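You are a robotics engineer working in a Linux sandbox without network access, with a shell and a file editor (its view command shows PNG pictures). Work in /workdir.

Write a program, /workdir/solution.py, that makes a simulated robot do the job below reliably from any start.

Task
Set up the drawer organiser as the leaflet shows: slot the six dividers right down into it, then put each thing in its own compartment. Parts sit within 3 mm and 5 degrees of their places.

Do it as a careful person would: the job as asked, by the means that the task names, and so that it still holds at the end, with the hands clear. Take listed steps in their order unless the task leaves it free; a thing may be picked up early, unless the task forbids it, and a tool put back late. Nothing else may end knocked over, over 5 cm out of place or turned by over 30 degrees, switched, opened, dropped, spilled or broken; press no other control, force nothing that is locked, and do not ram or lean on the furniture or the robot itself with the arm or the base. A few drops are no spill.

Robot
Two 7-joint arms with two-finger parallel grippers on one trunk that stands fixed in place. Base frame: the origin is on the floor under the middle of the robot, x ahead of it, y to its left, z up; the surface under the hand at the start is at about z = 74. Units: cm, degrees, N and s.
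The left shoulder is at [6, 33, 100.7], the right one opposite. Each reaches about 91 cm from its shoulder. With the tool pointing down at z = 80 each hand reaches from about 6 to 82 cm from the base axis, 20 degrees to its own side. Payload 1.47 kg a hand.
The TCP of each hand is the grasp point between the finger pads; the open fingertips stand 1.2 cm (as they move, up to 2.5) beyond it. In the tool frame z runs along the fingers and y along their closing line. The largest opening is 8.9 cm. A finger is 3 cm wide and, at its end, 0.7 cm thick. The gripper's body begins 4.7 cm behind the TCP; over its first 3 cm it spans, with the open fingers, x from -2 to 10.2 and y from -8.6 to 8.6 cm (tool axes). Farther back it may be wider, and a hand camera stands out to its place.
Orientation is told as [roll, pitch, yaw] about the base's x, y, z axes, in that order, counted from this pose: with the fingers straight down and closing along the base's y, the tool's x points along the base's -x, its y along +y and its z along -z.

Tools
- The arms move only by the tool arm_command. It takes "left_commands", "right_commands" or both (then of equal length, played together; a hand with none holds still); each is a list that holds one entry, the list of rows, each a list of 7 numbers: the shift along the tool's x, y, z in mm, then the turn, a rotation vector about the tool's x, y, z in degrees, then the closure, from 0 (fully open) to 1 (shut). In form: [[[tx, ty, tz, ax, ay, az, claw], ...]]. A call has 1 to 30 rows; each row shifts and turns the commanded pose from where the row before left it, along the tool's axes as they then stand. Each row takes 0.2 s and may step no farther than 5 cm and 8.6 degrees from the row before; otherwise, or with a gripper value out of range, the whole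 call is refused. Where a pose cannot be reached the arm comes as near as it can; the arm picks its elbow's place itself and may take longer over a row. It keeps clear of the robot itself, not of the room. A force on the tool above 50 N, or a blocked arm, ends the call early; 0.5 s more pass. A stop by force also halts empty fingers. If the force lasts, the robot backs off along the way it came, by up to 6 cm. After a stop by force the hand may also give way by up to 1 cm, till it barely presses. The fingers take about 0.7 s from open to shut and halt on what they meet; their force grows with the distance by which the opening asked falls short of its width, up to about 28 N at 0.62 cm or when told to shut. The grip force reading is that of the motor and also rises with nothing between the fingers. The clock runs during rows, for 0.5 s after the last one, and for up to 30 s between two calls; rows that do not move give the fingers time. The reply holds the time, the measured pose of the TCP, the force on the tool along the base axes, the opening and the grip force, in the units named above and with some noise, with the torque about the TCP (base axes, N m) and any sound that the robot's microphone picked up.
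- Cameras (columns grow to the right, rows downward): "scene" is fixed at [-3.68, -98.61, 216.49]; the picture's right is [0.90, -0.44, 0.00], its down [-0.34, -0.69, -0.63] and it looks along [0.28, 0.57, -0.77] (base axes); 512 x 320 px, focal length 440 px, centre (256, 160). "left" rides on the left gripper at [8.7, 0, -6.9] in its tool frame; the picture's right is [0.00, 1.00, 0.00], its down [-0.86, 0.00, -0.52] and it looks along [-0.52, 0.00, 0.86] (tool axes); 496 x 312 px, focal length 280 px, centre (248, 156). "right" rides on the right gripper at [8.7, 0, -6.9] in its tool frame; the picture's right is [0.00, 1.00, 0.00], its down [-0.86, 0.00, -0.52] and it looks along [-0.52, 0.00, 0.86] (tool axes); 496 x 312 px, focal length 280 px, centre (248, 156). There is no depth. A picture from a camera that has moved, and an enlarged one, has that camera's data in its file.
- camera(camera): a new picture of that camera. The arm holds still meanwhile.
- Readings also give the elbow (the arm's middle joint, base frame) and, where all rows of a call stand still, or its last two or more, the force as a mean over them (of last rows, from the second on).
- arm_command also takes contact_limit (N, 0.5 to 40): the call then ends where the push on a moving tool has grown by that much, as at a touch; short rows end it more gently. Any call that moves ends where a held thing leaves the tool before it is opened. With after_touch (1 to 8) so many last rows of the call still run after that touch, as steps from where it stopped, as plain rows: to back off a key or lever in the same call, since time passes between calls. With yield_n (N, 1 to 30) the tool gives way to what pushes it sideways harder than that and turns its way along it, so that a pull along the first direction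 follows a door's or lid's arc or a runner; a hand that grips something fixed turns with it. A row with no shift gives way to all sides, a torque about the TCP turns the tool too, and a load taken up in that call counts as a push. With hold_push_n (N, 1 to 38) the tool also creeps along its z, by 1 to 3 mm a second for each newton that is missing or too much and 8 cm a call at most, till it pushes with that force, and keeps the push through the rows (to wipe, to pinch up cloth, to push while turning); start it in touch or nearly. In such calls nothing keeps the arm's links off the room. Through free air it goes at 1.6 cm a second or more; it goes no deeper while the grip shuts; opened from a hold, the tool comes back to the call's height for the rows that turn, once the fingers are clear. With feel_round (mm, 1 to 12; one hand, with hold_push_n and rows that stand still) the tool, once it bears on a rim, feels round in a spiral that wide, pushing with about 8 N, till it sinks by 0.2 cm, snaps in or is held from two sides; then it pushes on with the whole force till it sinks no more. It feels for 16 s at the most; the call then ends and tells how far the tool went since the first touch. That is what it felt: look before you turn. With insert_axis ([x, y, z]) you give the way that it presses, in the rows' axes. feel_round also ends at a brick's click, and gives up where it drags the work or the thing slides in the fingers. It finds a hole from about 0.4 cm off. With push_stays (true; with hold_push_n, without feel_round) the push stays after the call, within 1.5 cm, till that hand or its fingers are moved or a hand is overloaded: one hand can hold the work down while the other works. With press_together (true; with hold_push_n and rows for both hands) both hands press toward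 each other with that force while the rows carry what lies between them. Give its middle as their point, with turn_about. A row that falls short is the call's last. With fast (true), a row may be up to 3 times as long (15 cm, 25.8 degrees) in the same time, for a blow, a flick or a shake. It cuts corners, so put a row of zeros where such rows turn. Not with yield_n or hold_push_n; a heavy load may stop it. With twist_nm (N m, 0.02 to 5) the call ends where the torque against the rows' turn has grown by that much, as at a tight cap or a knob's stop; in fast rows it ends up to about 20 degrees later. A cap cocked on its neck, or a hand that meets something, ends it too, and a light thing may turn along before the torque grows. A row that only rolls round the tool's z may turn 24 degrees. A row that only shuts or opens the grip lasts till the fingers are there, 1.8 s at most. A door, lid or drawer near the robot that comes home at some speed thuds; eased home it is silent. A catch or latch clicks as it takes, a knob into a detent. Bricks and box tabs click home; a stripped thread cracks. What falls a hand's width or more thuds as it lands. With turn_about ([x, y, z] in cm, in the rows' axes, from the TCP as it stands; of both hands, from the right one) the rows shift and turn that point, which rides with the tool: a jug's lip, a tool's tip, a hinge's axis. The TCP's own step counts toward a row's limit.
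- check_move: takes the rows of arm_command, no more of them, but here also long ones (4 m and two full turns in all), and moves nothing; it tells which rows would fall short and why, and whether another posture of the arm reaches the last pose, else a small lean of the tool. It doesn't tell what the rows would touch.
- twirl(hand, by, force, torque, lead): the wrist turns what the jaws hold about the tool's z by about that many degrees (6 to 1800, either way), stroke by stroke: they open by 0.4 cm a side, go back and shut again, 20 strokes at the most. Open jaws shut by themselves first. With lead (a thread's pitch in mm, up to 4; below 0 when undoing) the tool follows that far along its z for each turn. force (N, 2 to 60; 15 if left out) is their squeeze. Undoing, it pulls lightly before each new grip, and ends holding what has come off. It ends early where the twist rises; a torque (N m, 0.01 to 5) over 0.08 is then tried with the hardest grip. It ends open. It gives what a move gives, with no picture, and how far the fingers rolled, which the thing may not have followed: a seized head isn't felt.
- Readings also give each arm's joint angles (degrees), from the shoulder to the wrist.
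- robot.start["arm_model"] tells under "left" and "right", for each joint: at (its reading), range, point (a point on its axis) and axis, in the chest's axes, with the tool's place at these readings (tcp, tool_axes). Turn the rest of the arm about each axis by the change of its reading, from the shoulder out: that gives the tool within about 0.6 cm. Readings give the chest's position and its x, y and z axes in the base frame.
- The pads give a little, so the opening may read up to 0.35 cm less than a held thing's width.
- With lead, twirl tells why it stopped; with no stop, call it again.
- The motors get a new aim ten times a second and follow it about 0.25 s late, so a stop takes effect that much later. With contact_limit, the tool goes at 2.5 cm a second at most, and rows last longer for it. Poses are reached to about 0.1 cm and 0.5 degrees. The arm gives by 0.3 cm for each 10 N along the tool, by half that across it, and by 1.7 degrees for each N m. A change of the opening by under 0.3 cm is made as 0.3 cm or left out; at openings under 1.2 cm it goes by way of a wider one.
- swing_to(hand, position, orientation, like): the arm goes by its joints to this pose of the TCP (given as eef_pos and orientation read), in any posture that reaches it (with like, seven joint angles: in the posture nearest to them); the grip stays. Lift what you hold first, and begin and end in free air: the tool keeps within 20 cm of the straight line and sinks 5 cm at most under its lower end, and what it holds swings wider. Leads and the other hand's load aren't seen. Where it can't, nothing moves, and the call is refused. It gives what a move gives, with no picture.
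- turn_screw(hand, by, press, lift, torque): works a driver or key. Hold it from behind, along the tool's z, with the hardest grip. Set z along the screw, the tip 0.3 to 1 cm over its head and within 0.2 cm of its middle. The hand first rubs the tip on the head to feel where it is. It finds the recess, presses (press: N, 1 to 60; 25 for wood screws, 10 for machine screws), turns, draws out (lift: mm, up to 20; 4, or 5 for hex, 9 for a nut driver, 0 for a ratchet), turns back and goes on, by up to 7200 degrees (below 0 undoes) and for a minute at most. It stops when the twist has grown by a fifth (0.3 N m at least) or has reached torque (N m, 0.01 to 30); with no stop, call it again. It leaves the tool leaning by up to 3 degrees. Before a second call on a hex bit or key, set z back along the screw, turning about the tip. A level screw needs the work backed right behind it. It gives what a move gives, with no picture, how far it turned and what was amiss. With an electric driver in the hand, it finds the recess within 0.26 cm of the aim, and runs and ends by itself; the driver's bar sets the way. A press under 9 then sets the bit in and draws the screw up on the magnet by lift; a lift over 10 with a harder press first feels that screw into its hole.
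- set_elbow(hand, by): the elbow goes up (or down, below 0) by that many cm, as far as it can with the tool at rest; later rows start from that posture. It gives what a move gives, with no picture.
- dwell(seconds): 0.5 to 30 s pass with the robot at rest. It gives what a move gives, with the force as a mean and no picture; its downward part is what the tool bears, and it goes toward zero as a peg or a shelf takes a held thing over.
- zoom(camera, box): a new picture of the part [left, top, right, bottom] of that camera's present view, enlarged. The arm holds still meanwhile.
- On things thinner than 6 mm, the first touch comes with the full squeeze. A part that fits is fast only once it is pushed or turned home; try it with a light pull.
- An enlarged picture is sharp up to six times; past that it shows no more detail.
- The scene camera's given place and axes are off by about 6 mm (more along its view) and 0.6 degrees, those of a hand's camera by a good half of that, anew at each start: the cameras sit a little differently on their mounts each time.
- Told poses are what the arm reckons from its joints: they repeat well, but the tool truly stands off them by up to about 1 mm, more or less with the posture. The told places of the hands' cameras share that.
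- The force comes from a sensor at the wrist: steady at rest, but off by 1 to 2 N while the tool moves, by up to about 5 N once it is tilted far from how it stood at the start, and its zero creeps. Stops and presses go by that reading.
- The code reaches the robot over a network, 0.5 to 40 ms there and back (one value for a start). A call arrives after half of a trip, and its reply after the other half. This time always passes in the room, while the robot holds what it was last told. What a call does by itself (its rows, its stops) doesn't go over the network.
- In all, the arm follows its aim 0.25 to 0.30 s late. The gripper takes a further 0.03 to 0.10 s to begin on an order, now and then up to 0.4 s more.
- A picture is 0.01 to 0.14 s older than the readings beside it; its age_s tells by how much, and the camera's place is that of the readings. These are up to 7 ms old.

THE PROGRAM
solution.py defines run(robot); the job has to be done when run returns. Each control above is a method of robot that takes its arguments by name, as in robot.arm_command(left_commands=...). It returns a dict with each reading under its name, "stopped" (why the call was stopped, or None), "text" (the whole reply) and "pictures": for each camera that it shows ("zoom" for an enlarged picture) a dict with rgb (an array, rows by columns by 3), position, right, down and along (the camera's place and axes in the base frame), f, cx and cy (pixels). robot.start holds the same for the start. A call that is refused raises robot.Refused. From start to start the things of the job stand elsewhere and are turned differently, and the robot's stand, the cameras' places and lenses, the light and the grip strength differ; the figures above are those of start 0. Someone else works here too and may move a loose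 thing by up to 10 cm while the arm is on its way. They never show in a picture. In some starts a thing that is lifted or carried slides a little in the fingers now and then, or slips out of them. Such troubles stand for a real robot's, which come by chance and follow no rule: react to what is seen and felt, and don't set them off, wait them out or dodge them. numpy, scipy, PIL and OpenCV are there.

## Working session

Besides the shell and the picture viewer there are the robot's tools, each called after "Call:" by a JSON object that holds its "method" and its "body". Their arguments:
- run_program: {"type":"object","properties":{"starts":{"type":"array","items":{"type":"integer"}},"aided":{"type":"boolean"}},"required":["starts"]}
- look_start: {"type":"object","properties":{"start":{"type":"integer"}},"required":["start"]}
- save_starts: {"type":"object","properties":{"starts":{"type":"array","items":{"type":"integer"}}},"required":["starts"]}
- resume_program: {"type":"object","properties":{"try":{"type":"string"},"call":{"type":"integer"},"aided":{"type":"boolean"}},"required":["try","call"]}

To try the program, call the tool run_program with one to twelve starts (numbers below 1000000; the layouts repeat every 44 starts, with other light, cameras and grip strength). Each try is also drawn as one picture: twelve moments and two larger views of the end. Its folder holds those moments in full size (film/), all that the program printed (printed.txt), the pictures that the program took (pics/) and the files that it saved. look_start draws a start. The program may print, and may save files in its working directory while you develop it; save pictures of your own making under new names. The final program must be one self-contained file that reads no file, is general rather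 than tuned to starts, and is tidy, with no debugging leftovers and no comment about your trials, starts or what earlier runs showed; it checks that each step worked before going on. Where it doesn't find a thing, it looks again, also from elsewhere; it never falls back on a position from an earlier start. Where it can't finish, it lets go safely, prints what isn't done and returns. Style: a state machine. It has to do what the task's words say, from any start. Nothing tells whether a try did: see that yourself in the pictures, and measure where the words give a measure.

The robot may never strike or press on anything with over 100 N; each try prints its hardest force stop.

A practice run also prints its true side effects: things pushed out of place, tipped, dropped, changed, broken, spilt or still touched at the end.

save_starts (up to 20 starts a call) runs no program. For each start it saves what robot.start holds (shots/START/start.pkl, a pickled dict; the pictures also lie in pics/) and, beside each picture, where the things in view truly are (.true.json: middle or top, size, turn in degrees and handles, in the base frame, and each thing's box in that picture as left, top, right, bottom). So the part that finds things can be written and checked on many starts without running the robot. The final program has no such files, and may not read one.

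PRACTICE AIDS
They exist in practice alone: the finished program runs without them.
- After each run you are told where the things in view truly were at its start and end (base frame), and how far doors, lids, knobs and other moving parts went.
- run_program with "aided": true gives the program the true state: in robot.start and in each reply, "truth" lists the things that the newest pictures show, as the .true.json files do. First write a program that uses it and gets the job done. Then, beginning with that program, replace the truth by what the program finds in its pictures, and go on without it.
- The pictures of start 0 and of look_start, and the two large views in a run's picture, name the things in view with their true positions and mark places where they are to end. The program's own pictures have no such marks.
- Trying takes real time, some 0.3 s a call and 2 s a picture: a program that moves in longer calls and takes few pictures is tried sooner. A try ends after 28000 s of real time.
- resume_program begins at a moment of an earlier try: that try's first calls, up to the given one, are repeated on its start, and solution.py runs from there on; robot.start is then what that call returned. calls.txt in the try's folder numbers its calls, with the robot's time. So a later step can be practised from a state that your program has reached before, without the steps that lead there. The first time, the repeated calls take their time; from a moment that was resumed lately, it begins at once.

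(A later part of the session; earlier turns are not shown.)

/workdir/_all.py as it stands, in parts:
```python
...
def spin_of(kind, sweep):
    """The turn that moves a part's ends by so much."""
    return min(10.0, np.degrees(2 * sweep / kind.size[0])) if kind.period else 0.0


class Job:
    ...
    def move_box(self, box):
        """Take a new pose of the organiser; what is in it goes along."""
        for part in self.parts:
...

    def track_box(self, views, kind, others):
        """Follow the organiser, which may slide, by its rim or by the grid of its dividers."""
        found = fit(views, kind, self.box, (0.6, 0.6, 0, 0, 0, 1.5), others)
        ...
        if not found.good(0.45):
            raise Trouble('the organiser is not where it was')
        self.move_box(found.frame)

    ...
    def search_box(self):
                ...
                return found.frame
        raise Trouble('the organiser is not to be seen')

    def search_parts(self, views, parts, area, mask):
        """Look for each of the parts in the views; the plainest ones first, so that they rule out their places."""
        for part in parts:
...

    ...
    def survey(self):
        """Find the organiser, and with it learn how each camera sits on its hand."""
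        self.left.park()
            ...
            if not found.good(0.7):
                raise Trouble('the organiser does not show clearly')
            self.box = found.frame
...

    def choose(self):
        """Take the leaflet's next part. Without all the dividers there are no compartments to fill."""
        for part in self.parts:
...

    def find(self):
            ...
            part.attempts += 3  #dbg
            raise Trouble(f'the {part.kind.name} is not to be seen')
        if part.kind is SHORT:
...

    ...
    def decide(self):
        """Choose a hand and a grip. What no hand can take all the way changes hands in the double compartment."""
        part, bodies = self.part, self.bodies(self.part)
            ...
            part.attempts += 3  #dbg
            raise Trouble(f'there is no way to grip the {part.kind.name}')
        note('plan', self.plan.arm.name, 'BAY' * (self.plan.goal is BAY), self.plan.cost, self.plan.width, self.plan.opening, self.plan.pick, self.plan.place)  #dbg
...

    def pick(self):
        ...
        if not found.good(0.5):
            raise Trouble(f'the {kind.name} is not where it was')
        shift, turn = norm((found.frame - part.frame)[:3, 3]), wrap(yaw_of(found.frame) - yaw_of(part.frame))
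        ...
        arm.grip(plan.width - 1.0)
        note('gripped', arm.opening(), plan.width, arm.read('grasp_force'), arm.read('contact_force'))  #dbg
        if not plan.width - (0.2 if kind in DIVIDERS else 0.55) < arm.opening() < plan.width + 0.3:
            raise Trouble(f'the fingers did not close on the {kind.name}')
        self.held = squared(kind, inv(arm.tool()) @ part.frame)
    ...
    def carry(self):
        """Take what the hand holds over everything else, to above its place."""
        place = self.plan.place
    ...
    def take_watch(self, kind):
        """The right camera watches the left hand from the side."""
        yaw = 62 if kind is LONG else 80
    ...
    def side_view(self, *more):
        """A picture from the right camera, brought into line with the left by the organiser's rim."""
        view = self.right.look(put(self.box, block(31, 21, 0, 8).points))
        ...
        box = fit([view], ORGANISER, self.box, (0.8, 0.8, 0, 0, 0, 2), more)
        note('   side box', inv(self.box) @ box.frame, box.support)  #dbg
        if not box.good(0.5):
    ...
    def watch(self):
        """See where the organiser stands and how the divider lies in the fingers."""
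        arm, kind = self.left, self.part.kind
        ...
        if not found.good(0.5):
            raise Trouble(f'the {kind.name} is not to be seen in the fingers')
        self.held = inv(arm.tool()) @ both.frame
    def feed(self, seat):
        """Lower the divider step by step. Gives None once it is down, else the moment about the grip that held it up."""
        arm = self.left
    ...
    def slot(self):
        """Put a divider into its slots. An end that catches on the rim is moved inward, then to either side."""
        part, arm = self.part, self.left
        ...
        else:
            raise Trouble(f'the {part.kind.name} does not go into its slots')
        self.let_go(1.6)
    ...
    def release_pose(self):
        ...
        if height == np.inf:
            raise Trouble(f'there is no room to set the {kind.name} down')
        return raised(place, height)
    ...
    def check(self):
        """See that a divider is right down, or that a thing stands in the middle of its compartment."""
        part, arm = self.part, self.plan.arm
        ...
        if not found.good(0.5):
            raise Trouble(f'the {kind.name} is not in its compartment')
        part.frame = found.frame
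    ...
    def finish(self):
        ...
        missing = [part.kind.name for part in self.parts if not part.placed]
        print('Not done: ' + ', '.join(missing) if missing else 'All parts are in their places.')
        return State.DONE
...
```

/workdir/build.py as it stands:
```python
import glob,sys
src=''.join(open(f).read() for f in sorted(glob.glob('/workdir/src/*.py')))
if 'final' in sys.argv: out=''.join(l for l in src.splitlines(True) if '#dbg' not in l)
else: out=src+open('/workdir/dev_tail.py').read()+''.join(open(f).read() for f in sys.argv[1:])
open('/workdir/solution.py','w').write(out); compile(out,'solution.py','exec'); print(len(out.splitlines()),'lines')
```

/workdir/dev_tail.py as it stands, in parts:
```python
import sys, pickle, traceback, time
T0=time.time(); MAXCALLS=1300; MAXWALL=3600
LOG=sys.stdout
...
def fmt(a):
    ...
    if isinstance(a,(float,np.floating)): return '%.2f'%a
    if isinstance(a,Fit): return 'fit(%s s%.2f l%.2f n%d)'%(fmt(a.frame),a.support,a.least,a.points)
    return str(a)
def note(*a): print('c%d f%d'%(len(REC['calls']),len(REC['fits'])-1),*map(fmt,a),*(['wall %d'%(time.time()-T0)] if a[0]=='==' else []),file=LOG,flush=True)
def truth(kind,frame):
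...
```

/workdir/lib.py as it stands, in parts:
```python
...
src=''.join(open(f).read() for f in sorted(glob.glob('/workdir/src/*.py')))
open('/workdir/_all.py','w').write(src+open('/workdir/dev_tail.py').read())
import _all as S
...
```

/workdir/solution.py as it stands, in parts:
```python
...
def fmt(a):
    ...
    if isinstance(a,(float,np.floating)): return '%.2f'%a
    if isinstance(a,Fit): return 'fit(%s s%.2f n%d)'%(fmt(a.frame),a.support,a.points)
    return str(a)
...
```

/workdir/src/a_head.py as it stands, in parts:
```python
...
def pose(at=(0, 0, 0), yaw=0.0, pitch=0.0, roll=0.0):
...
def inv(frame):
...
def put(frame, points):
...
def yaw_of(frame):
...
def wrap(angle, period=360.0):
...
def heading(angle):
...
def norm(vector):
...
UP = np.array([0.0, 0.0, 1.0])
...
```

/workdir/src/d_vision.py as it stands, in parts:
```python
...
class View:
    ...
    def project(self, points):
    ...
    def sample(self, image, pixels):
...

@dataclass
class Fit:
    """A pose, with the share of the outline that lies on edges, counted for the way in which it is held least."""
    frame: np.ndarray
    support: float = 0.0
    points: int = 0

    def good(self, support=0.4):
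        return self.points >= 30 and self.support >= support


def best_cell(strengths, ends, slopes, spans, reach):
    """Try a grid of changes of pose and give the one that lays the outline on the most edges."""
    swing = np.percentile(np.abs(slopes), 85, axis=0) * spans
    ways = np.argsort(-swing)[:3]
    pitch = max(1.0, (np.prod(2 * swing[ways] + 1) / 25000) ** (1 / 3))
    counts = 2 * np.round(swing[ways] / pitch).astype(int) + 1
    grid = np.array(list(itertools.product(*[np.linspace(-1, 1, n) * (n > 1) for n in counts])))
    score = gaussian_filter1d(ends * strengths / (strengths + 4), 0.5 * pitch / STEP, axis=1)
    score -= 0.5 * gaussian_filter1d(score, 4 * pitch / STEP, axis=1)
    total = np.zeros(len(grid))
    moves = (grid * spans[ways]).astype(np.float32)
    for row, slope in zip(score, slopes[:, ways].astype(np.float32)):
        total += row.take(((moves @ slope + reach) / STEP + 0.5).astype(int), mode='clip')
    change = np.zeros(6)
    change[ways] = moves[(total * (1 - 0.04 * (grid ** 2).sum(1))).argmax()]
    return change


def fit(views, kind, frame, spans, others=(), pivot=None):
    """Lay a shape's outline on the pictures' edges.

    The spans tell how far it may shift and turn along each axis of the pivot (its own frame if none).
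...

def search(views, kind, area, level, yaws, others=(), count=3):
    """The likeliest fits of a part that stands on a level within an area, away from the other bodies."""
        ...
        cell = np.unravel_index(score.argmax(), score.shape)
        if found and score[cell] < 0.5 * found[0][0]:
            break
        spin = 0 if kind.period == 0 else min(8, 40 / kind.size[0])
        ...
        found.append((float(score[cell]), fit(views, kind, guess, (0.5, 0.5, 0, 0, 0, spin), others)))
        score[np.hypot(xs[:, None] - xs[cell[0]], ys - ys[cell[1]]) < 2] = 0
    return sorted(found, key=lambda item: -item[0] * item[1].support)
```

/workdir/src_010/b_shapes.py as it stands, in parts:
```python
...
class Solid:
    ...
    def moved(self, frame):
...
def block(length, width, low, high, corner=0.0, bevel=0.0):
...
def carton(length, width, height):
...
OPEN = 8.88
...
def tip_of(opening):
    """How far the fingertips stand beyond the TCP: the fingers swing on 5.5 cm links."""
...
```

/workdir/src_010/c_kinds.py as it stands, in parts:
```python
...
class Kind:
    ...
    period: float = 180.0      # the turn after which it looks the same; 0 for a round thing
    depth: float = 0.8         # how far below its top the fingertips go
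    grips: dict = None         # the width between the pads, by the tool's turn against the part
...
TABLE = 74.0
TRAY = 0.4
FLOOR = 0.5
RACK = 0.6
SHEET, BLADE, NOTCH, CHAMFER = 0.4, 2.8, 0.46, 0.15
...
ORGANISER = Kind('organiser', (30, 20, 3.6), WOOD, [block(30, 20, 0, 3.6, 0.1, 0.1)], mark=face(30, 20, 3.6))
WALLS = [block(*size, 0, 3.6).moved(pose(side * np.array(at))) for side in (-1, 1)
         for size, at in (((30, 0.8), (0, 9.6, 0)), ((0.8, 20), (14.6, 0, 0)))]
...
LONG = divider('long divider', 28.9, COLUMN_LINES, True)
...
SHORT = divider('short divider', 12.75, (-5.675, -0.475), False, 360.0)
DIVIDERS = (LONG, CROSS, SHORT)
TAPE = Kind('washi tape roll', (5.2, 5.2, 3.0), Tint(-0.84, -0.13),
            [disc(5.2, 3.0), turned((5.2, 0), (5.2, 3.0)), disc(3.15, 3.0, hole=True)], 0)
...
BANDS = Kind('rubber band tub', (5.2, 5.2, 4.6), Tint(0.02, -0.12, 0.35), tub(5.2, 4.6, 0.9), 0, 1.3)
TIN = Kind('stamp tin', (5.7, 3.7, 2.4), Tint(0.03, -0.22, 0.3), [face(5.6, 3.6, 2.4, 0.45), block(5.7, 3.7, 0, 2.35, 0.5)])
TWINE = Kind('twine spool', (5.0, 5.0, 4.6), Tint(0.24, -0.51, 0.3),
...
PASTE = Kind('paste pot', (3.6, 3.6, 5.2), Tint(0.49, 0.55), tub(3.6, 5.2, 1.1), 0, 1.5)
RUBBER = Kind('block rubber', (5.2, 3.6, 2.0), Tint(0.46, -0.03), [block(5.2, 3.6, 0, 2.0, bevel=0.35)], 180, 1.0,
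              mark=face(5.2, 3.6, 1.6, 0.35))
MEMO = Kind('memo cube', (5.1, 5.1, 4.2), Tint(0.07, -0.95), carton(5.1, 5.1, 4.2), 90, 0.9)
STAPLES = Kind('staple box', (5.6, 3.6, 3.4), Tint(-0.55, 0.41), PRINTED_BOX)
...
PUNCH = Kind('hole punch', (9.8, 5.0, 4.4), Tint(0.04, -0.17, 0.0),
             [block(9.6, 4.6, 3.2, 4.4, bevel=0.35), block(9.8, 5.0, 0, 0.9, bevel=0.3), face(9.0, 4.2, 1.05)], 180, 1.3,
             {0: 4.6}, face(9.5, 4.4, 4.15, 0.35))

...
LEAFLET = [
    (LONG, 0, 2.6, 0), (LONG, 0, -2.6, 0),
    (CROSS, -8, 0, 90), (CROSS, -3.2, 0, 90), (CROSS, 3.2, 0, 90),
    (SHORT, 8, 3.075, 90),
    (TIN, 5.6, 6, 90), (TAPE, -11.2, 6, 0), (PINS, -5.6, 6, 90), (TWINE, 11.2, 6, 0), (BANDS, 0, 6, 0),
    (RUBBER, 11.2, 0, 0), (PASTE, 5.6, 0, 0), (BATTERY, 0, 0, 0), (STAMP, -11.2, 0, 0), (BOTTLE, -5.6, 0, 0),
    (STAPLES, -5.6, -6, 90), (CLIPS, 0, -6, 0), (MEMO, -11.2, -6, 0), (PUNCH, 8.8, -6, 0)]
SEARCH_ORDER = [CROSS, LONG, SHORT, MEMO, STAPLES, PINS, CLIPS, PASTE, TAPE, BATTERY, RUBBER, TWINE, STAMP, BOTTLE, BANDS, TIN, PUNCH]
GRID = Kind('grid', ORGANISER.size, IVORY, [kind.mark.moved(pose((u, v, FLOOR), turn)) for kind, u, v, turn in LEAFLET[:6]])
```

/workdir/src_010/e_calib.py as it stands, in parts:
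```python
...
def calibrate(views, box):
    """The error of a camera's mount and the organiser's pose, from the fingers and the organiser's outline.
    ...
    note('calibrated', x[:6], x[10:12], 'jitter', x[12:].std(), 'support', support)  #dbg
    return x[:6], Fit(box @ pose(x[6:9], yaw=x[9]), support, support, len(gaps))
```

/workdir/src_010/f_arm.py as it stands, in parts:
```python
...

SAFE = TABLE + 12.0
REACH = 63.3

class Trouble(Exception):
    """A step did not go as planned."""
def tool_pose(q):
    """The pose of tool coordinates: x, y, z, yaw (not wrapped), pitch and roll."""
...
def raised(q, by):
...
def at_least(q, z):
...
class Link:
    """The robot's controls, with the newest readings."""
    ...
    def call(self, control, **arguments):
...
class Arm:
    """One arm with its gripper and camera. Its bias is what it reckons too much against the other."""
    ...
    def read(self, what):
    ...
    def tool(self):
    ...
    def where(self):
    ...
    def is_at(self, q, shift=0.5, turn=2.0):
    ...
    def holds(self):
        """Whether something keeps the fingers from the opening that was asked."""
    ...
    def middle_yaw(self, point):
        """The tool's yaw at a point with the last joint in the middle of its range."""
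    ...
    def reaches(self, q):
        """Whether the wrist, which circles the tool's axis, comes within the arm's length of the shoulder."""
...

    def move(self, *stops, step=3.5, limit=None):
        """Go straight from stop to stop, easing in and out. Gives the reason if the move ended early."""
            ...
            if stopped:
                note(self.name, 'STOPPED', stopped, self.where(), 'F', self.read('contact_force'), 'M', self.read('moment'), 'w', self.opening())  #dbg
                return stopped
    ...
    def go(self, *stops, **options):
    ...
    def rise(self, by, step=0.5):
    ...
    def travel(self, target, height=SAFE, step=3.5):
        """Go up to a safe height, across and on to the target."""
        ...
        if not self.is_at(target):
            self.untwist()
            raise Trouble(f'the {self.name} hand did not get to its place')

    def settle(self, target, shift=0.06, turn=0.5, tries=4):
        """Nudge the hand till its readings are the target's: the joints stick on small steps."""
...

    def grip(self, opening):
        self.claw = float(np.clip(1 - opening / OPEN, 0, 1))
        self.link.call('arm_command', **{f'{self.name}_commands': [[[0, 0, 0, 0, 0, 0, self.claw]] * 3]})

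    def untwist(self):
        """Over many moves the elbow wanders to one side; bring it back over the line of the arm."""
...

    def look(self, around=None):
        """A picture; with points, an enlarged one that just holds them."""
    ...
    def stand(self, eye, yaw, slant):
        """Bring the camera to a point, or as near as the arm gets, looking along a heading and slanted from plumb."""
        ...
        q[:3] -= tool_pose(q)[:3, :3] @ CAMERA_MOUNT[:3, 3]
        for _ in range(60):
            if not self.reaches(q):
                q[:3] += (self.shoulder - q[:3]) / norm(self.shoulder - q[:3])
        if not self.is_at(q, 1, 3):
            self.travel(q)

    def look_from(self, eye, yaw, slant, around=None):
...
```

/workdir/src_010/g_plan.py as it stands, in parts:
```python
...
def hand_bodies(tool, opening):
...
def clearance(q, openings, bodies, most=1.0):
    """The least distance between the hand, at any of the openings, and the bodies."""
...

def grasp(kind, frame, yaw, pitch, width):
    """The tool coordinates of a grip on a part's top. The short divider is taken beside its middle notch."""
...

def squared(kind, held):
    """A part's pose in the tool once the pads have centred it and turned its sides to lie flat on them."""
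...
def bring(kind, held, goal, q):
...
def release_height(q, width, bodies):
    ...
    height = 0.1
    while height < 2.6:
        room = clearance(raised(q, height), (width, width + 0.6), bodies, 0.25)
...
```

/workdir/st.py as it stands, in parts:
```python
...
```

```bash
cd /workdir && cat > ed.py <<'E'
def sub(p,*pairs):
    s=open(p).read()
    for a,b in pairs:
        assert s.count(a)==1,(p,a,s.count(a)); s=s.replace(a,b)
    open(p,'w').write(s)
def between(p,a,b,new):
    s=open(p).read(); assert s.count(a)==1,(a,s.count(a)); i=s.index(a); j=len(s) if b is None else s.index(b,i)
    open(p,'w').write(s[:i]+new+s[j:])
E
python - <<'E'
from ed import *
sub('src/e_calib.py',("support, support, len(gaps))","support, len(gaps))"))
sub('src/d_vision.py',
('''others=(), count=3):''','''others=(), count=12):'''),
('''        if found and score[cell] < 0.5 * found[0][0]:
            break''','''        if found and score[cell] * 0.8 < max(rough * result.support for rough, result in found):
            break'''),
("ys - ys[cell[1]]) < 2] = 0","ys - ys[cell[1]]) < 3] = 0"))
sub('dev_tail.py',("'fit(%s s%.2f l%.2f n%d)'%(fmt(a.frame),a.support,a.least,a.points)","'fit(%s s%.2f n%d)'%(fmt(a.frame),a.support,a.points)"),("count=3","count=12"))
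sub('src/c_kinds.py',
("depth: float = 0.8 ","depth: float = 1.2 "),
("block(5.7, 3.7, 0, 2.35, 0.5)])","block(5.7, 3.7, 0, 2.35, 0.5)],\n           180, 1.1)"),
("bevel=0.35)], 180, 1.0,","bevel=0.35)], 180, 1.1,"),
("carton(5.1, 5.1, 4.2), 90, 0.9)","carton(5.1, 5.1, 4.2), 90)"),
("{0: 4.6}, face","{0: 4.8}, face"),
("(PUNCH, 8.8, -6, 0)","(PUNCH, 8.8, -6.08, 0)"))
between('src/f_arm.py',"    def untwist(self):","    def look(self, around=None):",'''    def swing(self, q):
        """Go by the joints, to the posture with the elbow over the line of the arm. Where there is none, stay."""
        middle = self.middle_yaw(q)
        with suppress(Trouble):
            self.link.call('swing_to', hand=self.name, position=(q[:3] + self.bias).tolist(), orientation=[q[5], q[4], wrap(q[3])],
                           like=[180 - self.side * middle, 0, 0, 110, 0, 70, self.side * (q[3] - middle)])
        note(self.name, 'swung', self.where() - q, self.read('joint angles').astype(int))  #dbg

    def fly(self, target):
        """Take the empty hand to a pose. On long straight moves the elbow would wander aside, so those are swings."""
        aside = abs(self.read('joint angles')[2])
        if aside > 45 or norm((target - self.where())[:2]) > 20:
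            if self.where()[2] < HIGH - 1:
                self.go(at_least(self.where(), SAFE), self.within_reach(at_least(self.where(), HIGH)))
            if aside > 70:
                self.swing(self.where())
            self.swing(self.within_reach(at_least(target, HIGH)))
        if not self.is_at(target, 0.2, 1):
            self.travel(target)

    def park(self):
        if not self.is_at(self.rest, 2, 5):
            self.fly(self.rest)

''')
sub('src/f_arm.py',
("SAFE = TABLE + 12.0\n","SAFE, HIGH = TABLE + 12.0, TABLE + 21.0\n"),
("            self.untwist()\n",""),
('''        for _ in range(60):
            if not self.reaches(q):
                q[:3] += (self.shoulder - q[:3]) / norm(self.shoulder - q[:3])
        if not self.is_at(q, 1, 3):
            self.travel(q)
''','''        q = self.within_reach(q)
        if not self.is_at(q, 1, 3):
            self.fly(q)
'''),
('''    def move(self, *stops''','''    def within_reach(self, q):
        """The pose, drawn back toward the shoulder as far as need be."""
        q = q.copy()
        for _ in range(60):
            if not self.reaches(q):
                q[:3] += (self.shoulder - q[:3]) / norm(self.shoulder - q[:3])
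        return q

    def move(self, *stops'''),
('''    def grip(self, opening):
        self.claw = float(np.clip(1 - opening / OPEN, 0, 1))
        self.link.call('arm_command', **{f'{self.name}_commands': [[[0, 0, 0, 0, 0, 0, self.claw]] * 3]})
''','''    def press(self, push, idle, steps, step):
        """Go down in small steps till the force is so much above the idle one. Tells whether it got there."""
        for _ in range(steps):
            self.move(raised(self.where(), -step), step=step, limit=8)
            note('   press', self.where(), 'F', self.read('contact_force') - idle)  #dbg
            if (self.read('contact_force') - idle)[2] > push:
                return True
        return False

    def grip(self, opening):
        self.claw = float(np.clip(1 - opening / OPEN, 0, 1))
        self.link.call('arm_command', **{f'{self.name}_commands': [[[0, 0, 0, 0, 0, 0, self.claw]] * 3]})

    def open(self):
        if self.claw > 0:
            self.grip(OPEN)

    def let_go(self, opening):
        self.grip(opening)
        self.go(raised(self.where(), 2.0), at_least(raised(self.where(), 2.0), SAFE), step=2.0)
'''))
between('src/g_plan.py',"def grasp(","def squared(",'''def grasp(kind, frame, yaw, pitch, width, depth):
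    """The tool coordinates of a grip on a part's top. The short divider is taken beside its middle notch."""
    q = np.r_[put(frame, (1.9 * (kind is SHORT), 0, kind.size[2] - depth)), yaw, pitch, 0]
    q[:3] -= tool_pose(q)[:3, 2] * tip_of(width)
    return q


def grasps(arm, kind, frame, turn, pitch, width, depth):
    """All such grips, with the tool so turned against the part, that the arm can reach and rise from."""
    yaws = arm.yaws(frame[:3, 3], turn + yaw_of(frame), 180 if kind in DIVIDERS else kind.period or 15)
    grips = [grasp(kind, frame, yaw, pitch, width, depth) for yaw in yaws]
    return [q for q in grips if arm.reaches(q) and arm.reaches(at_least(q, SAFE + 3))]


''')
between('src/g_plan.py',"@dataclass\nclass Plan",None,'''@dataclass
class Plan:
    cost: float
    arm: Arm
    goal: np.ndarray       # in the organiser
    width: float
    depth: float
    opening: float
    pick: np.ndarray
    place: np.ndarray


def plan_grip(arms, kind, frame, box, goal, bodies, pitches, depth):
    """The best hand and grip to take a part from where it stands to a goal in the organiser, or None."""
    plans = []
    for pitch, arm, (turn, width) in itertools.product(pitches, arms, kind.grips.items()):
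        if plans and abs(pitch) * 0.05 > min(plan.cost for plan in plans):
            break
        picks, places = (grasps(arm, kind, stand, turn, pitch, width, depth) for stand in (frame, box @ goal))
        if not picks or not places:
            continue
        wide = min(width + 1.8, OPEN)
        room = [max((clearance(q, (width, wide), bodies), wide), (0.6 * clearance(q, (width, wide - 1), bodies), wide - 1)) for q in picks]
        falls = [release_height(q, width, bodies) for q in places]
        for (pick, (free, opening)), (place, fall) in itertools.product(zip(picks, room), zip(places, falls)):
            same_end = kind.period < 360 or abs(wrap(place[3] - yaw_of(box @ goal) - pick[3] + yaw_of(frame))) < 90
            if free > 0.06 and fall < np.inf and same_end:
                strain = sum(abs(q[3] - arm.middle_yaw(q)) for q in (pick, place)) + abs(place[3] - pick[3])
                cost = fall + 0.05 * abs(pitch) + 2 * (1 - free) ** 2 + 0.25 * (width - min(kind.grips.values())) + 0.001 * strain
                plans.append(Plan(cost, arm, goal, width, depth, opening, pick, place))
    return min(plans, key=lambda plan: plan.cost, default=None)
''')
sub('src/g_plan.py',("while height < 2.6:","while height < 2.8:"))
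E
cat > src/h_job.py <<'E'


# ---------------------------------------------------------------- the job

ATTEMPTS, TROUBLES = 10, 25
BAYS = (pose((10.5, -6.15, FLOOR), 90), pose((9.0, -6.25, FLOOR)))
PITCHES = (0, 6, -6, 12, -12, 18, -18, 24, -24)
CARRY = 7.6

# Where the left camera stands, from the middle of the organiser's rim, with its heading and slant.
CALIBRATION_VIEWS = [((2, 0, 24), 180, 11), ((0, 9, 20), 270, 28), ((0, -9, 20), 90, 28), ((0, 0, 32), 90, 5), ((-7, 0, 22), 25, 25)]
RACK_VIEWS = [((4, 27, 30), 90, 6), ((10, 29, 34), 180, 9)]
LEFT_VIEWS = [((21, 6, 28), 180, 8), ((14, 10, 28), 90, 10)]
# The same for the right camera.
RIGHT_VIEWS = [((21, -10, 28), -180, 8), ((10, -31, 29), -180, 12), ((5, -26, 29), -90, 12), ((-4, -31, 29), -40, 15)]
ORGANISER_VIEWS = [((2, -6, 24), -180, 8), ((2, 6, 24), -180, 8), ((0, -4, 26), -270, 10)]


class State(Enum):
    SURVEY = auto()
    CHOOSE = auto()
    FIND = auto()
    DECIDE = auto()
    PICK = auto()
    SLOT = auto()
    PLACE = auto()
    CHECK = auto()
    NUDGE = auto()
    RECOVER = auto()
    INSPECT = auto()
    FINISH = auto()
    DONE = auto()


@dataclass(eq=False)
class Part:
    kind: Kind
    goal: np.ndarray            # in the organiser
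    frame: np.ndarray = None    # where it was last seen, if that is known
    placed: bool = False
    attempts: int = 0


def spin_of(kind, sweep):
    """The turn that moves a part's ends by so much."""
    return min(10.0, np.degrees(2 * sweep / kind.size[0])) if kind.period else 0.0


class Job:
    def __init__(self, robot):
        link = Link(robot)
        self.left, self.right = self.arms = Arm(link, 'left'), Arm(link, 'right')
        self.parts = [Part(kind, pose((u, v, FLOOR), turn)) for kind, u, v, turn in LEAFLET]
        self.box = None         # the organiser's pose
        self.part = self.plan = self.arm = None
        self.held = None        # the part's pose in the tool
        self.surveyed = self.inspected = False

    def run(self):
        state, troubles = State.SURVEY, 0
        while state is not State.DONE:
            try:
                note('==', state.name, self.part and self.part.kind.name, self.left.link.readings['t'])  #dbg
                state = getattr(self, state.name.lower())()
            except Trouble as trouble:
                print(f'{state.name.capitalize()}: {trouble}')
                note('TROUBLE', trouble)  #dbg
                troubles += 1 if self.surveyed else 10
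                if state is State.FINISH:
                    state = State.DONE
                elif troubles > TROUBLES:
                    state = State.FINISH
                else:
                    state = State.RECOVER if self.surveyed else State.SURVEY
        missing = [part.kind.name for part in self.parts if not part.placed]
        print('Not done: ' + ', '.join(missing) if missing else 'All parts are in their places.')

    # ------------------------------------------------------------ what is where

    def bodies(self, *but):
        parts = [(part.kind.solids, part.frame) for part in self.parts if part.frame is not None and part not in but]
        return [(WALLS, self.box), *parts]

    def rim(self):
        return put(self.box, (0, 0, ORGANISER.size[2]))

    def other(self, arm):
        return self.right if arm is self.left else self.left

    def inside(self, frame):
        return bool((np.abs(put(inv(self.box), frame[:3, 3])[:2]) < (15, 10)).all())

    def at_goal(self, part, frame, shift=0.22, turn=3.0):
        off = inv(self.box @ part.goal) @ frame
        return norm(off[:2, 3]) < shift and (part.kind.period == 0 or abs(wrap(yaw_of(off), part.kind.period)) < turn)

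    def tour(self, arm, stands, middle):
        self.other(arm).park()
        arm.open()
        return [arm.look_from(middle + eye, yaw, slant) for eye, yaw, slant in stands]

    def move_box(self, box):
        """Take a new pose of the organiser; what is in it goes along."""
        for part in self.parts:
            if part.frame is not None and self.inside(part.frame):
                part.frame = box @ inv(self.box) @ part.frame
        self.box = box

    def track_box(self, views, kind, others, reach=0.6):
        """Follow the organiser, which may slide, by its rim or by the grid of its dividers."""
        found = fit(views, kind, self.box, (reach, reach, 0, 0, 0, 2.5 * reach), others)
        note('   track', inv(self.box) @ found.frame, found.support, found.points)  #dbg
        if not found.good():
            raise Trouble('the organiser is not where it was')
        self.move_box(found.frame)

    def track_grid(self, views, *more):
        things = [(solids, frame) for solids, frame in self.bodies() if not any(solids is kind.solids for kind in DIVIDERS)]
        self.track_box(views, GRID, [*things, *more])

    def search_box(self):
        for eye in ((52, 8, 120), (44, 0, 125), (58, 18, 120)):
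            views = self.tour(self.left, [(eye, 180, 5)], np.zeros(3))
            score, found = search(views, ORGANISER, (20, 85, -40, 50), TABLE, np.arange(-120, -59, 2))[0]
            note('box', score, found)  #dbg
            if score > 0.3 and found.good(0.3):
                return found.frame
        raise Trouble('the organiser is not to be seen')

    def search_parts(self, views, parts, area, mask):
        """Look for each of the parts in the views; the plainest ones first, so that they rule out their places."""
        for part in parts:
            part.before = part.frame  #dbg
            part.frame = None
        for part in sorted(parts, key=lambda part: SEARCH_ORDER.index(part.kind)):
            kind = part.kind
            level, yaws = (RACK, np.arange(-10, 11)) if kind in DIVIDERS else (TRAY, np.arange(0, kind.period or 1, 10))
            score, found = search(views, kind, area, TABLE + level, yaws, mask + self.bodies()[1:])[0]
            note('search', kind.name, score, found, truth(kind, found.frame), '' if part.before is None else ('moved', norm((found.frame - part.before)[:2, 3])))  #dbg
            if score > 0.2 and found.good(0.1 if kind is LONG else 0.35):
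                part.frame = found.frame

    def look_along(self, part):
        """From the side a divider shows its ends and notches. The short one's middle notch lies toward its notched end."""
        kind = part.kind
        view = self.left.look_from(put(part.frame, (0, 0, 19)) + (0, 14, 0), 270, 38, put(part.frame, block(kind.size[0] + 5, 1, 0, 3).points))
        found = fit([view], kind, part.frame, (2.5 if kind is LONG else 0.4, 0.3, 0, 0, 0, 1), self.bodies(part))
        note('along', found, truth(kind, found.frame))  #dbg
        if not found.good(0.35):
            raise Trouble(f'the {kind.name} is not where it was')
        part.frame = found.frame
        if kind is SHORT:
            side = np.sign(put(inv(found.frame), view.eye)[1]) * SHEET / 2
            spots = put(found.frame, [(x, side, 0.8) for x in (-0.475, 0.475, -1.6, 1.6)])
            colours = view.sample(cv2.blur(view.lab, (3, 3)), view.project(spots))
            notched, plain = np.linalg.norm(colours[:2] - colours[2:].mean(0), axis=1)
            note('notch', notched, plain)  #dbg
            part.frame = found.frame @ pose(yaw=0 if notched > plain else 180)

    def look_down_on(self, arm, part):
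        """Measure where a thing stands in the organiser, from straight above it."""
        kind, middle = part.kind, put(part.frame, (0, 0, 3))
        yaw = arm.where()[3] if norm((arm.where()[:3] - middle)[:2]) < 5 else arm.middle_yaw(middle)
        arm.open()
        view = arm.look_from(middle + 19 * UP - 3 * heading(yaw), yaw, 9)
        self.track_grid([view])
        tries = [fit([view], kind, part.frame, (reach, reach, 0, 0, 0, spin_of(kind, 0.6 * reach)), self.bodies(part)) for reach in (0.3, 0.9)]
        found = max(tries, key=lambda found: found.support)
        note('checked', kind.name, arm.name, 'BAY' * (not self.at_goal(part, part.frame, 1, 45)), inv(part.frame) @ found.frame, 'off', inv(self.box @ part.goal) @ found.frame, [t.support for t in tries], found.points, truth(kind, found.frame))  #dbg
        if not found.good():
            raise Trouble(f'the {kind.name} is not in its compartment')
        part.frame = found.frame
        part.placed = self.at_goal(part, found.frame)

    # ------------------------------------------------------------ the states

    def survey(self):
        """Find the organiser, and with it learn how each camera sits on its hand."""
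        for arm in self.arms:
            arm.travel(arm.rest, HIGH)
        self.box = self.search_box()
        boxes = []
        for arm in self.arms[::-1]:
            stands = [((x, y * arm.side, z), yaw * arm.side, slant) for (x, y, z), yaw, slant in CALIBRATION_VIEWS]
            arm.mount_error, found = calibrate(self.tour(arm, stands, self.rim()), self.box)
            note(arm.name, found)  #dbg
            if not found.good(0.7):
                raise Trouble('the organiser does not show clearly')
            self.box = found.frame
            boxes.append(found.frame)
        middle = (boxes[0][:3, 3] + boxes[1][:3, 3]) / 2
        self.box = pose((*middle[:2], TABLE), (yaw_of(boxes[0]) + yaw_of(boxes[1])) / 2)
        for arm, box in zip(self.arms[::-1], boxes):
            arm.bias = box[:3, 3] - self.box[:3, 3]
        self.surveyed = True
        return State.CHOOSE

    def choose(self):
        """Take the leaflet's next part. Without all the dividers there are no compartments to fill."""
        for part in self.parts:
            if not part.placed and part.attempts < ATTEMPTS:
                part.attempts += 1
                self.part, self.inspected = part, False
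                return State.FIND
            if not part.placed and part.kind in DIVIDERS:
                return State.FINISH
        return State.FINISH if self.inspected else State.INSPECT

    def find(self):
        part, (x, y, _) = self.part, self.rim()
        if part.frame is None:
            loose = [other for other in self.parts if not other.placed and (other.kind in DIVIDERS) == (part.kind in DIVIDERS)]
            if part.kind in DIVIDERS:
                self.search_parts(self.tour(self.left, RACK_VIEWS, self.rim()), loose, (x - 22, x + 32, y + 13, y + 50), [(ORGANISER.solids, self.box)])
            else:
                views = self.tour(self.left, LEFT_VIEWS, self.rim()) + self.tour(self.right, RIGHT_VIEWS, self.rim())
                self.search_parts(views, loose, (x - 22, x + 32, y - 56, y + 28), [(ORGANISER.solids, self.box)])
                if part.frame is None:
                    views += self.tour(self.right, ORGANISER_VIEWS, self.rim())
                    self.search_parts(views, [part], (x - 22, x + 32, y - 56, y + 28), [])
        if part.frame is None:
            part.attempts += 5  #dbg
            raise Trouble(f'the {part.kind.name} is not to be seen')
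        if part.kind in (LONG, SHORT) and not self.inside(part.frame):
            self.look_along(part)
        return State.DECIDE

    def plan_thing(self, frame, goal, pitches):
        """A full grip if there is room for it, else one on the very top."""
        kind, bodies = self.part.kind, self.bodies(self.part)
        return (plan_grip(self.arms, kind, frame, self.box, goal, bodies, pitches, kind.depth) or
                plan_grip(self.arms, kind, frame, self.box, goal, bodies, pitches, 0.7))

    def plan_relay(self):
        """What no hand can take all the way changes hands in the double compartment."""
        legs = [(self.plan_thing(self.part.frame, bay, PITCHES), self.plan_thing(self.box @ bay, self.part.goal, PITCHES)) for bay in BAYS]
        legs = [(first.cost + second.cost - second.depth, first) for first, second in legs if first and second]
        return min(legs, key=lambda leg: leg[0])[1] if legs else None

    def decide(self):
        """Choose a hand and a grip."""
        part = self.part
        if part.kind in DIVIDERS:
            self.plan = plan_grip([self.left], part.kind, part.frame, self.box, part.goal, [], PITCHES, part.kind.depth)
        elif self.at_goal(part, part.frame, 1.2, 25):
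            return State.NUDGE
        else:
            self.plan = (self.plan_thing(part.frame, part.goal, PITCHES[:5]) or (part.kind is not PUNCH and self.plan_relay()) or
                         self.plan_thing(part.frame, part.goal, PITCHES[5:]))
        if self.plan is None:
            part.attempts += 5  #dbg
            raise Trouble(f'there is no way to grip the {part.kind.name}')
        self.arm = self.plan.arm
        note('plan', self.plan.arm.name, 'BAY' * (self.plan.goal is not part.goal), self.plan.cost, self.plan.width, self.plan.depth, self.plan.opening, self.plan.pick, self.plan.place)  #dbg
        return State.PICK

    def pick(self):
        part, plan, arm = self.part, self.plan, self.arm
        kind = part.kind
        if kind in DIVIDERS:
            self.take_watch(kind)
        else:
            self.other(arm).park()
        arm.grip(plan.opening)
        arm.fly(at_least(plan.pick, SAFE))
        found = fit([arm.look()], kind, part.frame, (0.3 if kind in DIVIDERS else 1.0, 1.0, 0, 0, 0, spin_of(kind, 0.5)), self.bodies(part))
        note('above', found, (found.frame - part.frame)[:3, 3], truth(kind, found.frame))  #dbg
        if not found.good(0.3 if kind in DIVIDERS else 0.4):
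            raise Trouble(f'the {kind.name} is not where it was')
        shift, turn = norm((found.frame - part.frame)[:3, 3]), wrap(yaw_of(found.frame) - yaw_of(part.frame))
        part.frame = found.frame
        if shift > 0.4 or abs(turn) > 5:
            return State.CHOOSE
        plan.pick = grasp(kind, part.frame, plan.pick[3] + turn * (kind.period > 0), plan.pick[4], plan.width, plan.depth)
        arm.go(at_least(plan.pick, SAFE), raised(plan.pick, plan.depth + 2.5))
        self.close_on(plan.pick, plan.width)
        self.held = squared(kind, inv(arm.tool()) @ part.frame)
        arm.rise(1.5)
        return State.SLOT if kind in DIVIDERS else State.PLACE

    def close_on(self, grip, width):
        arm, kind = self.arm, self.part.kind
        arm.go(grip, step=0.5, limit=6)
        arm.settle(grip)
        arm.grip(width - 1.0)
        note('gripped', arm.opening(), width, arm.read('grasp_force'), arm.read('contact_force'))  #dbg
        if not width - (0.2 if kind in DIVIDERS else 0.55) < arm.opening() < width + 0.3:
            raise Trouble(f'the fingers did not close on the {kind.name}')

    def carry(self):
        """Take what the hand holds over everything else, to above its place."""
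        place = self.plan.place
        self.part.frame = None
        self.arm.travel(raised(place, CARRY), place[2] + CARRY, step=2.5)

    def take_watch(self, kind):
        """The right camera watches the left hand from the side."""
        yaw = 62 if kind is LONG else 80
        self.right.stand(self.rim() - 31 * heading(yaw) + 21 * UP, yaw - 360, 55)

    def side_view(self, *more):
        """A picture from the right camera, brought into line with the left by the organiser's rim."""
        view = self.right.look(put(self.box, block(31, 21, 0, 8).points))
        view.covers += hand_bodies(self.left.tool(), self.left.opening())
        box = fit([view], ORGANISER, self.box, (0.8, 0.8, 0, 0, 0, 2), more)
        note('   side box', inv(self.box) @ box.frame, box.support)  #dbg
        if not box.good():
            raise Trouble('the organiser is not where it was')
        view.shift(self.box @ inv(box.frame))
        return view

    def watch(self):
        """See where the organiser stands and how the divider lies in the fingers."""
        arm, kind = self.left, self.part.kind
        frame = arm.tool() @ self.held
        own = arm.look()
        self.track_box([own], ORGANISER, [(kind.solids, frame)])
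        side = self.side_view((kind.solids, frame))
        tries = [fit([side], kind, frame, spans, pivot=arm.tool()) for spans in ((0.5, 0, 0.5, 0, 2, 0), (1.5, 0, 1.2, 0, 8, 0))]
        found = max(tries, key=lambda found: found.support)
        both = fit([side, own], kind, found.frame, (0.2, 0, 0.2, 0, 0.5, 0), pivot=arm.tool())
        note('watch', self.held, '->', inv(arm.tool()) @ found.frame, [t.support for t in tries], found.points, 'both', inv(arm.tool()) @ both.frame, both.support, truth(kind, both.frame))  #dbg
        if not found.good(0.3):
            raise Trouble(f'the {kind.name} is not to be seen in the fingers')
        self.held = inv(arm.tool()) @ both.frame

    def feed(self, seat):
        """Lower the divider step by step. Gives None once it is down, else the moment about the grip that held it up."""
        arm = self.left
        arm.go(raised(seat, 3.7), step=0.5)
        arm.settle(raised(seat, 3.7), 0.03, 0.2, 5)
        force, moment = arm.read('contact_force'), arm.read('moment')
        for height in (2.7, 2.2, 1.6, 1.0, 0.35):
            arm.move(raised(arm.where(), seat[2] + height - arm.where()[2]), step=0.3, limit=8)
            push, tip = (arm.read('contact_force') - force)[2], (arm.read('moment') - moment) @ arm.tool()[:3, 1]
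            note('   down', height, arm.where() - seat, 'F', arm.read('contact_force') - force, 'M', arm.read('moment') - moment, 'tip', tip)  #dbg
            if push > 4 or (push > 1.5 and abs(tip) > 0.22):
                return tip
        arm.press(2.5, force, 5, 0.2)
        return None

    def slot(self):
        """Put a divider into its slots. An end that catches on the rim is moved inward, then to either side."""
        part, arm = self.part, self.left
        self.carry()
        arm.go(raised(self.plan.place, 4.4))
        inward = 0.0
        for across in (0, 0, 0, 0.13, -0.13, 0, 0.2, -0.2):
            self.watch()
            seat = bring(part.kind, arm.tool() @ self.held, self.box @ part.goal, arm.where())
            seat[:3] += pose(yaw=seat[3] + 180)[:3, :3] @ (inward, across, 0)
            tip = self.feed(seat)
            if tip is None:
                break
            note('BLOCKED', tip, inward, across)  #dbg
            inward = float(np.clip(inward - 0.1 * np.sign(tip), -0.2, 0.2)) if across == 0 else 0.0
            arm.rise(seat[2] + 4.4 - arm.where()[2])
        else:
            raise Trouble(f'the {part.kind.name} does not go into its slots')
        self.held, part.frame = None, self.box @ part.goal
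        arm.let_go(1.6)
        return State.CHECK

    def release_pose(self, view):
        """Where to open the fingers, allowing for how far the thing has slid down in them."""
        kind, frame = self.part.kind, view.tool @ self.held
        bodies = self.bodies(self.part)
        found = fit([view], kind, frame, (0.15, 0.1, 1.0, 0, 3, 0), bodies, pose(put(view.tool, (0, 0, 1.5)), yaw_of(view.tool)))
        slide = max(0.0, (frame - found.frame)[2, 3] - 0.1)
        place = raised(bring(kind, frame, self.box @ self.plan.goal, self.arm.where()), slide)
        height = release_height(place, self.plan.width, bodies)
        note('   slide', slide, found.support, truth(kind, frame), 'release', height)  #dbg
        if not found.good(0.2):
            raise Trouble(f'the {kind.name} is not to be seen in the fingers')
        if height == np.inf:
            raise Trouble(f'there is no room to set the {kind.name} down')
        return raised(place, height)

    def place(self):
        part, plan, arm = self.part, self.plan, self.arm
        self.carry()
        view = arm.look()
        self.track_grid([view], (part.kind.solids, view.tool @ self.held))
        target = self.release_pose(view)
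        above = at_least(target, plan.place[2] + 4.6)
        arm.go(raised(target, arm.where()[2] - target[2]), above, step=1.5, limit=6)
        arm.settle(above)
        arm.go(raised(target, 0.4), step=0.4, limit=5)
        target = self.release_pose(arm.look())
        if not arm.move(target, step=0.2, limit=4):
            arm.settle(target)
        self.held, part.frame = None, self.box @ plan.goal
        arm.let_go(plan.width + 0.6)
        return State.CHECK

    def check(self):
        """See that a divider is right down, or that a thing stands in the middle of its compartment."""
        part, kind = self.part, self.part.kind
        if kind not in DIVIDERS:
            self.look_down_on(self.arm, part)
            return State.CHOOSE
        view = self.side_view()
        tries = [fit([view], kind, part.frame, spans, self.bodies(part)) for spans in ((0, 0, 0.3, 0, 1, 0), (0.3, 0, 2.0, 0, 8, 0))]
        found = tries[0] if tries[0].good(0.6) else max(tries, key=lambda found: found.support)
        ends = put(inv(part.frame) @ found.frame, [(side * kind.size[0] / 2, 0, 0) for side in (-1, 1)])
        note('seated', inv(part.frame) @ found.frame, ends[:, 2], [t.support for t in tries], found.points, truth(kind, part.frame))  #dbg
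        if not found.good():
            raise Trouble(f'the {kind.name} is not in its slots')
        part.placed = ends[:, 2].max() < 0.25
        if not part.placed:
            part.frame = found.frame
        return State.CHOOSE

    def nudge(self):
        """Slide a thing to its place: in a grip if it stands out above the rim, else with the fingertips on its top."""
        part, kind, bodies = self.part, self.part.kind, self.bodies(self.part)
        depth = min(kind.depth, FLOOR + kind.size[2] - ORGANISER.size[2] - 0.25)
        gripped = depth > 0.5
        depth, grips, play = (depth, kind.grips, 0.9) if gripped else (0.0, {90: 3.5 if kind is TAPE else 2.5}, 0.0)
        options = [(clearance(q, (width, width + play), [body for body in bodies if gripped or body[0] is not WALLS], 0.4) -
                    0.02 * abs(pitch) - 0.001 * abs(q[3] - arm.middle_yaw(q)), arm, width, q)
                   for pitch, arm, (turn, width) in itertools.product(PITCHES[:5], self.arms, grips.items())
                   for q in grasps(arm, kind, part.frame, turn, pitch, width, depth)]
        if not options:
            raise Trouble(f'the {kind.name} is out of reach')
        _, arm, width, touch = max(options, key=lambda option: option[0])
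        self.arm = arm
        self.other(arm).park()
        arm.grip(width + play)
        arm.fly(at_least(touch, SAFE))
        arm.go(raised(touch, depth + 0.4), step=0.8, limit=6)
        arm.settle(raised(touch, depth + 0.4))
        if gripped:
            self.close_on(touch, width)
        else:
            arm.press(2.5, arm.read('contact_force'), 8, 0.13)
        end = raised(bring(kind, part.frame, self.box @ part.goal, np.r_[touch[:2], arm.where()[2:]]), 0.15 * gripped)
        note('nudge', gripped, arm.where() - touch, 'F', arm.read('contact_force'), 'by', end - arm.where())  #dbg
        arm.move(end, step=0.2, limit=8)
        arm.settle(end, 0.05, 0.7, 3)
        note('nudged', arm.where() - end, 'F', arm.read('contact_force'))  #dbg
        part.frame = self.box @ part.goal
        arm.let_go(width + 0.7 * play)
        return State.CHECK

    def empty_hands(self):
        """Take back to its stand what a hand holds, lower it till it touches, and lift the hands clear."""
        held, self.held = self.held, None
        if held is not None and self.arm.holds() and norm((self.arm.where() - self.plan.pick)[:2]) > 1:
            self.arm.travel(raised(self.plan.pick, CARRY), self.plan.pick[2] + CARRY, step=2.5)
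            self.arm.settle(raised(self.plan.pick, CARRY))
        for arm in self.arms:
            if arm.holds():
                arm.move(raised(arm.where(), min(0.0, self.plan.pick[2] - arm.where()[2])), step=0.5, limit=4)
            if arm.holds() or arm.where()[2] < SAFE - 0.5:
                arm.let_go(min(arm.opening() + 0.8, OPEN))

    def recover(self):
        """Empty the hands, then look again for the organiser and for all that is loose."""
        self.empty_hands()
        if not self.part.placed:
            self.part.frame = None
        self.track_box(self.tour(self.left, CALIBRATION_VIEWS[:1], self.rim()), ORGANISER, [], 2.0)
        note('   box', self.box, truth(ORGANISER, self.box))  #dbg
        return State.CHOOSE

    def inspect(self):
        """Look it all over once more, and look closely at whatever seems to have moved."""
        self.inspected = True
        views = self.tour(self.right, ORGANISER_VIEWS, self.rim())
        self.track_grid(views)
        for part in self.parts:
            if part.placed and part.kind not in DIVIDERS:
                found = fit(views, part.kind, part.frame, (0.4, 0.4, 0, 0, 0, spin_of(part.kind, 0.2)), self.bodies(part))
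                note('final', part.kind.name, inv(self.box @ part.goal) @ found.frame, found.support, truth(part.kind, self.box @ part.goal))  #dbg
                if not found.good() or not self.at_goal(part, found.frame, 0.25, 4):
                    self.part, part.placed = part, False
                    self.arm = min(self.arms, key=lambda arm: norm(arm.shoulder - part.frame[:3, 3]))
                    self.other(self.arm).park()
                    self.look_down_on(self.arm, part)
        return State.CHOOSE

    def finish(self):
        with suppress(Trouble):
            self.empty_hands()
        self.empty_hands()
        for arm in self.arms:
            arm.park()
        return State.DONE


def run(robot):
    Job(robot).run()
E
cat > t10.py <<'E'
from lib import *
C=pickle.load(open('cal008.pkl','rb')); F=pickle.load(open('found008.pkl','rb'))
class Rb:
    Refused=ValueError
    start=pickle.load(open('shots/0/start.pkl','rb'))
for f in sorted(glob.glob('runs/008_*/rec.pkl')):
    j=Job(Rb); j.box=C[f,'left'][1]; j.box[2,3]=74; o=[]; t=time.time()
    for p in j.parts:
        if p.kind in DIVIDERS: p.frame=j.box@p.goal
        else: p.frame=F[f,p.kind.name]
    S.note=lambda *a:None
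    for p in j.parts[6:]:
        j.part=p
        while True:
            try: j.decide()
            except Trouble: o.append(p.kind.name[:6]+' NONE'); break
            pl=j.plan; b=j.bodies(p)
            o.append('%s:%s%s p%.0f d%.1f w%.1f+%.1f c%.1f h%.1f y%.0f>%.0f'%(p.kind.name[:7],pl.arm.name[0],'BAY%.0f'%yaw_of(pl.goal)*(pl.goal is not p.goal),pl.pick[4],pl.depth,pl.width,pl.opening-pl.width,clearance(pl.pick,(pl.opening,),b),release_height(pl.place,pl.width,b),pl.pick[3],pl.place[3]))
            p.frame=j.box@pl.goal
            if pl.goal is p.goal or len(o)>30: break
    if f[14:16] in ('8/','12'): print(f[9:16],round(time.time()-t),' | '.join(o))
    else: print(f[9:16],round(time.time()-t),[a for a in o if 'NONE' in a or 'BAY' in a or ' p0 ' not in a or 'd0.7' in a])
E
python t10.py
```

```text
start0/ 12 []
start12 13 stamp t:rBAY0 p18 d1.1 w5.7+0.8 c0.4 h0.1 y-181>-173 | stamp t:r p0 d1.1 w5.7+0.8 c0.7 h2.1 y-173>-83 | washi t:r p0 d1.2 w5.2+1.8 c1.0 h1.5 y-180>-98 | drawing:l p6 d1.2 w3.6+1.8 c1.0 h1.0 y184>187 | twine s:r p0 d1.3 w5.0+1.8 c1.0 h0.1 y-135>-158 | rubber :r p0 d1.3 w5.2+1.8 c1.0 h0.1 y-180>-173 | block r:r p0 d1.1 w3.6+1.8 c1.0 h2.2 y-210>-263 | paste p:l p12 d1.5 w3.6+1.8 c1.0 h0.1 y150>142 | battery:r p0 d1.7 w3.0+1.8 c1.0 h0.1 y-152>-83 | address:r p0 d1.7 w2.6+1.8 c1.0 h0.1 y-165>-173 | correct:r p6 d1.8 w1.9+1.8 c1.0 h0.1 y-150>-143 | staple :r p0 d1.2 w3.6+1.8 c1.0 h0.9 y-192>-173 | paper c:r p0 d1.2 w5.2+1.8 c1.0 h0.2 y-195>-173 | memo cu:r p0 d1.2 w5.1+1.8 c1.0 h0.3 y-181>-173 | hole pu:r p0 d1.3 w4.8+1.8 c1.0 h0.2 y-185>-83
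start13 33 ['washi t:rBAY0 p0 d1.2 w5.2+1.8 c1.0 h0.1 y-165>-169', 'address:l p12 d1.7 w2.6+1.8 c1.0 h0.1 y156>146', 'correct:l p12 d1.8 w1.9+1.8 c1.0 h0.1 y165>161', 'staple :l p12 d1.2 w3.6+1.8 c1.0 h1.2 y183>176', 'memo cu:l p6 d1.2 w5.1+1.8 c1.0 h0.5 y182>176']
start2/ 16 ['stamp t:lBAY0 p18 d1.1 w5.7+0.8 c0.2 h0.1 y163>180', 'washi t:r p6 d1.2 w5.2+1.8 c1.0 h1.5 y-165>-135', 'paste p:l p6 d1.5 w3.6+1.8 c1.0 h0.1 y150>150', 'correct:r p12 d1.8 w1.9+1.8 c1.0 h0.1 y-150>-150', 'staple :r p6 d1.2 w3.6+1.8 c1.0 h1.0 y-177>-180']
start3/ 5 ['stamp t:l p6 d1.1 w3.7+1.8 c1.0 h2.0 y176>183', 'washi t:r p12 d1.2 w5.2+1.8 c1.0 h1.5 y-165>-147', 'paste p:l p6 d1.5 w3.6+1.8 c1.0 h0.1 y165>153', 'address:r p6 d1.7 w2.6+1.8 c1.0 h0.1 y-160>-177', 'correct:l p12 d1.8 w1.9+1.8 c1.0 h0.1 y150>153', 'staple :r p6 d1.2 w3.6+1.8 c1.0 h1.0 y-177>-177']
start6/ 8 ['washi t:l p6 d1.2 w5.2+1.8 c1.0 h1.5 y150>207', 'address:l p6 d1.7 w2.6+1.8 c1.0 h0.1 y142>117']
start8/ 33 stamp t:l p0 d1.1 w3.7+0.8 c0.8 h1.7 y168>179 | washi t:rBAY0 p0 d1.2 w5.2+1.8 c1.0 h0.1 y-135>-166 | washi t:l p0 d1.2 w5.2+0.8 c0.9 h1.6 y179>179 | drawing:l p0 d1.2 w3.6+1.8 c1.0 h0.9 y184>179 | twine s:r p0 d1.3 w5.0+1.8 c1.0 h0.1 y-150>-151 | rubber :l p0 d1.3 w5.2+1.8 c1.0 h0.1 y180>179 | block r:r p0 d1.1 w3.6+1.8 c1.0 h2.2 y-115>-91 | paste p:l p0 d1.5 w3.6+1.8 c1.0 h0.1 y165>164 | battery:r p0 d1.7 w3.0+1.8 c1.0 h0.1 y-102>-91 | address:rBAY0 p0 d1.7 w2.6+1.8 c1.0 h0.1 y-160>-181 | address:l p0 d1.7 w2.6+1.8 c1.0 h0.1 y149>149 | correct:l p6 d1.8 w1.9+1.8 c1.0 h0.1 y165>164 | staple :r p12 d1.2 w3.6+1.8 c1.0 h1.2 y-176>-181 | paper c:r p0 d1.2 w5.2+1.8 c1.0 h0.2 y-180>-181 | memo cu:l p12 d1.2 w5.1+1.8 c1.0 h0.6 y155>179 | hole pu:r p0 d1.3 w4.8+1.8 c1.0 h0.2 y-179>-91
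```

```bash
cd /workdir && python - <<'E'
from ed import *
sub('src/h_job.py',
("            arm.travel(arm.rest, HIGH)\n","            arm.move(at_least(arm.where(), HIGH), arm.rest)\n"),
('''        self.track_box(self.tour(self.left, CALIBRATION_VIEWS[:1], self.rim()), ORGANISER, [], 2.0)
''','''        try:
            self.track_box(self.tour(self.left, CALIBRATION_VIEWS[:1], self.rim()), ORGANISER, [], 2.0)
        except Trouble:
            self.move_box(self.search_box())
            self.track_box(self.tour(self.left, CALIBRATION_VIEWS[:1], self.rim()), ORGANISER, [], 2.0)
'''))
E
sed -i 's/MAXCALLS=1300; MAXWALL=3600/MAXCALLS=1100; MAXWALL=2700/' dev_tail.py; python build.py && python -m pyflakes solution.py 2>/dev/null | head
```

```text
1453 lines
```

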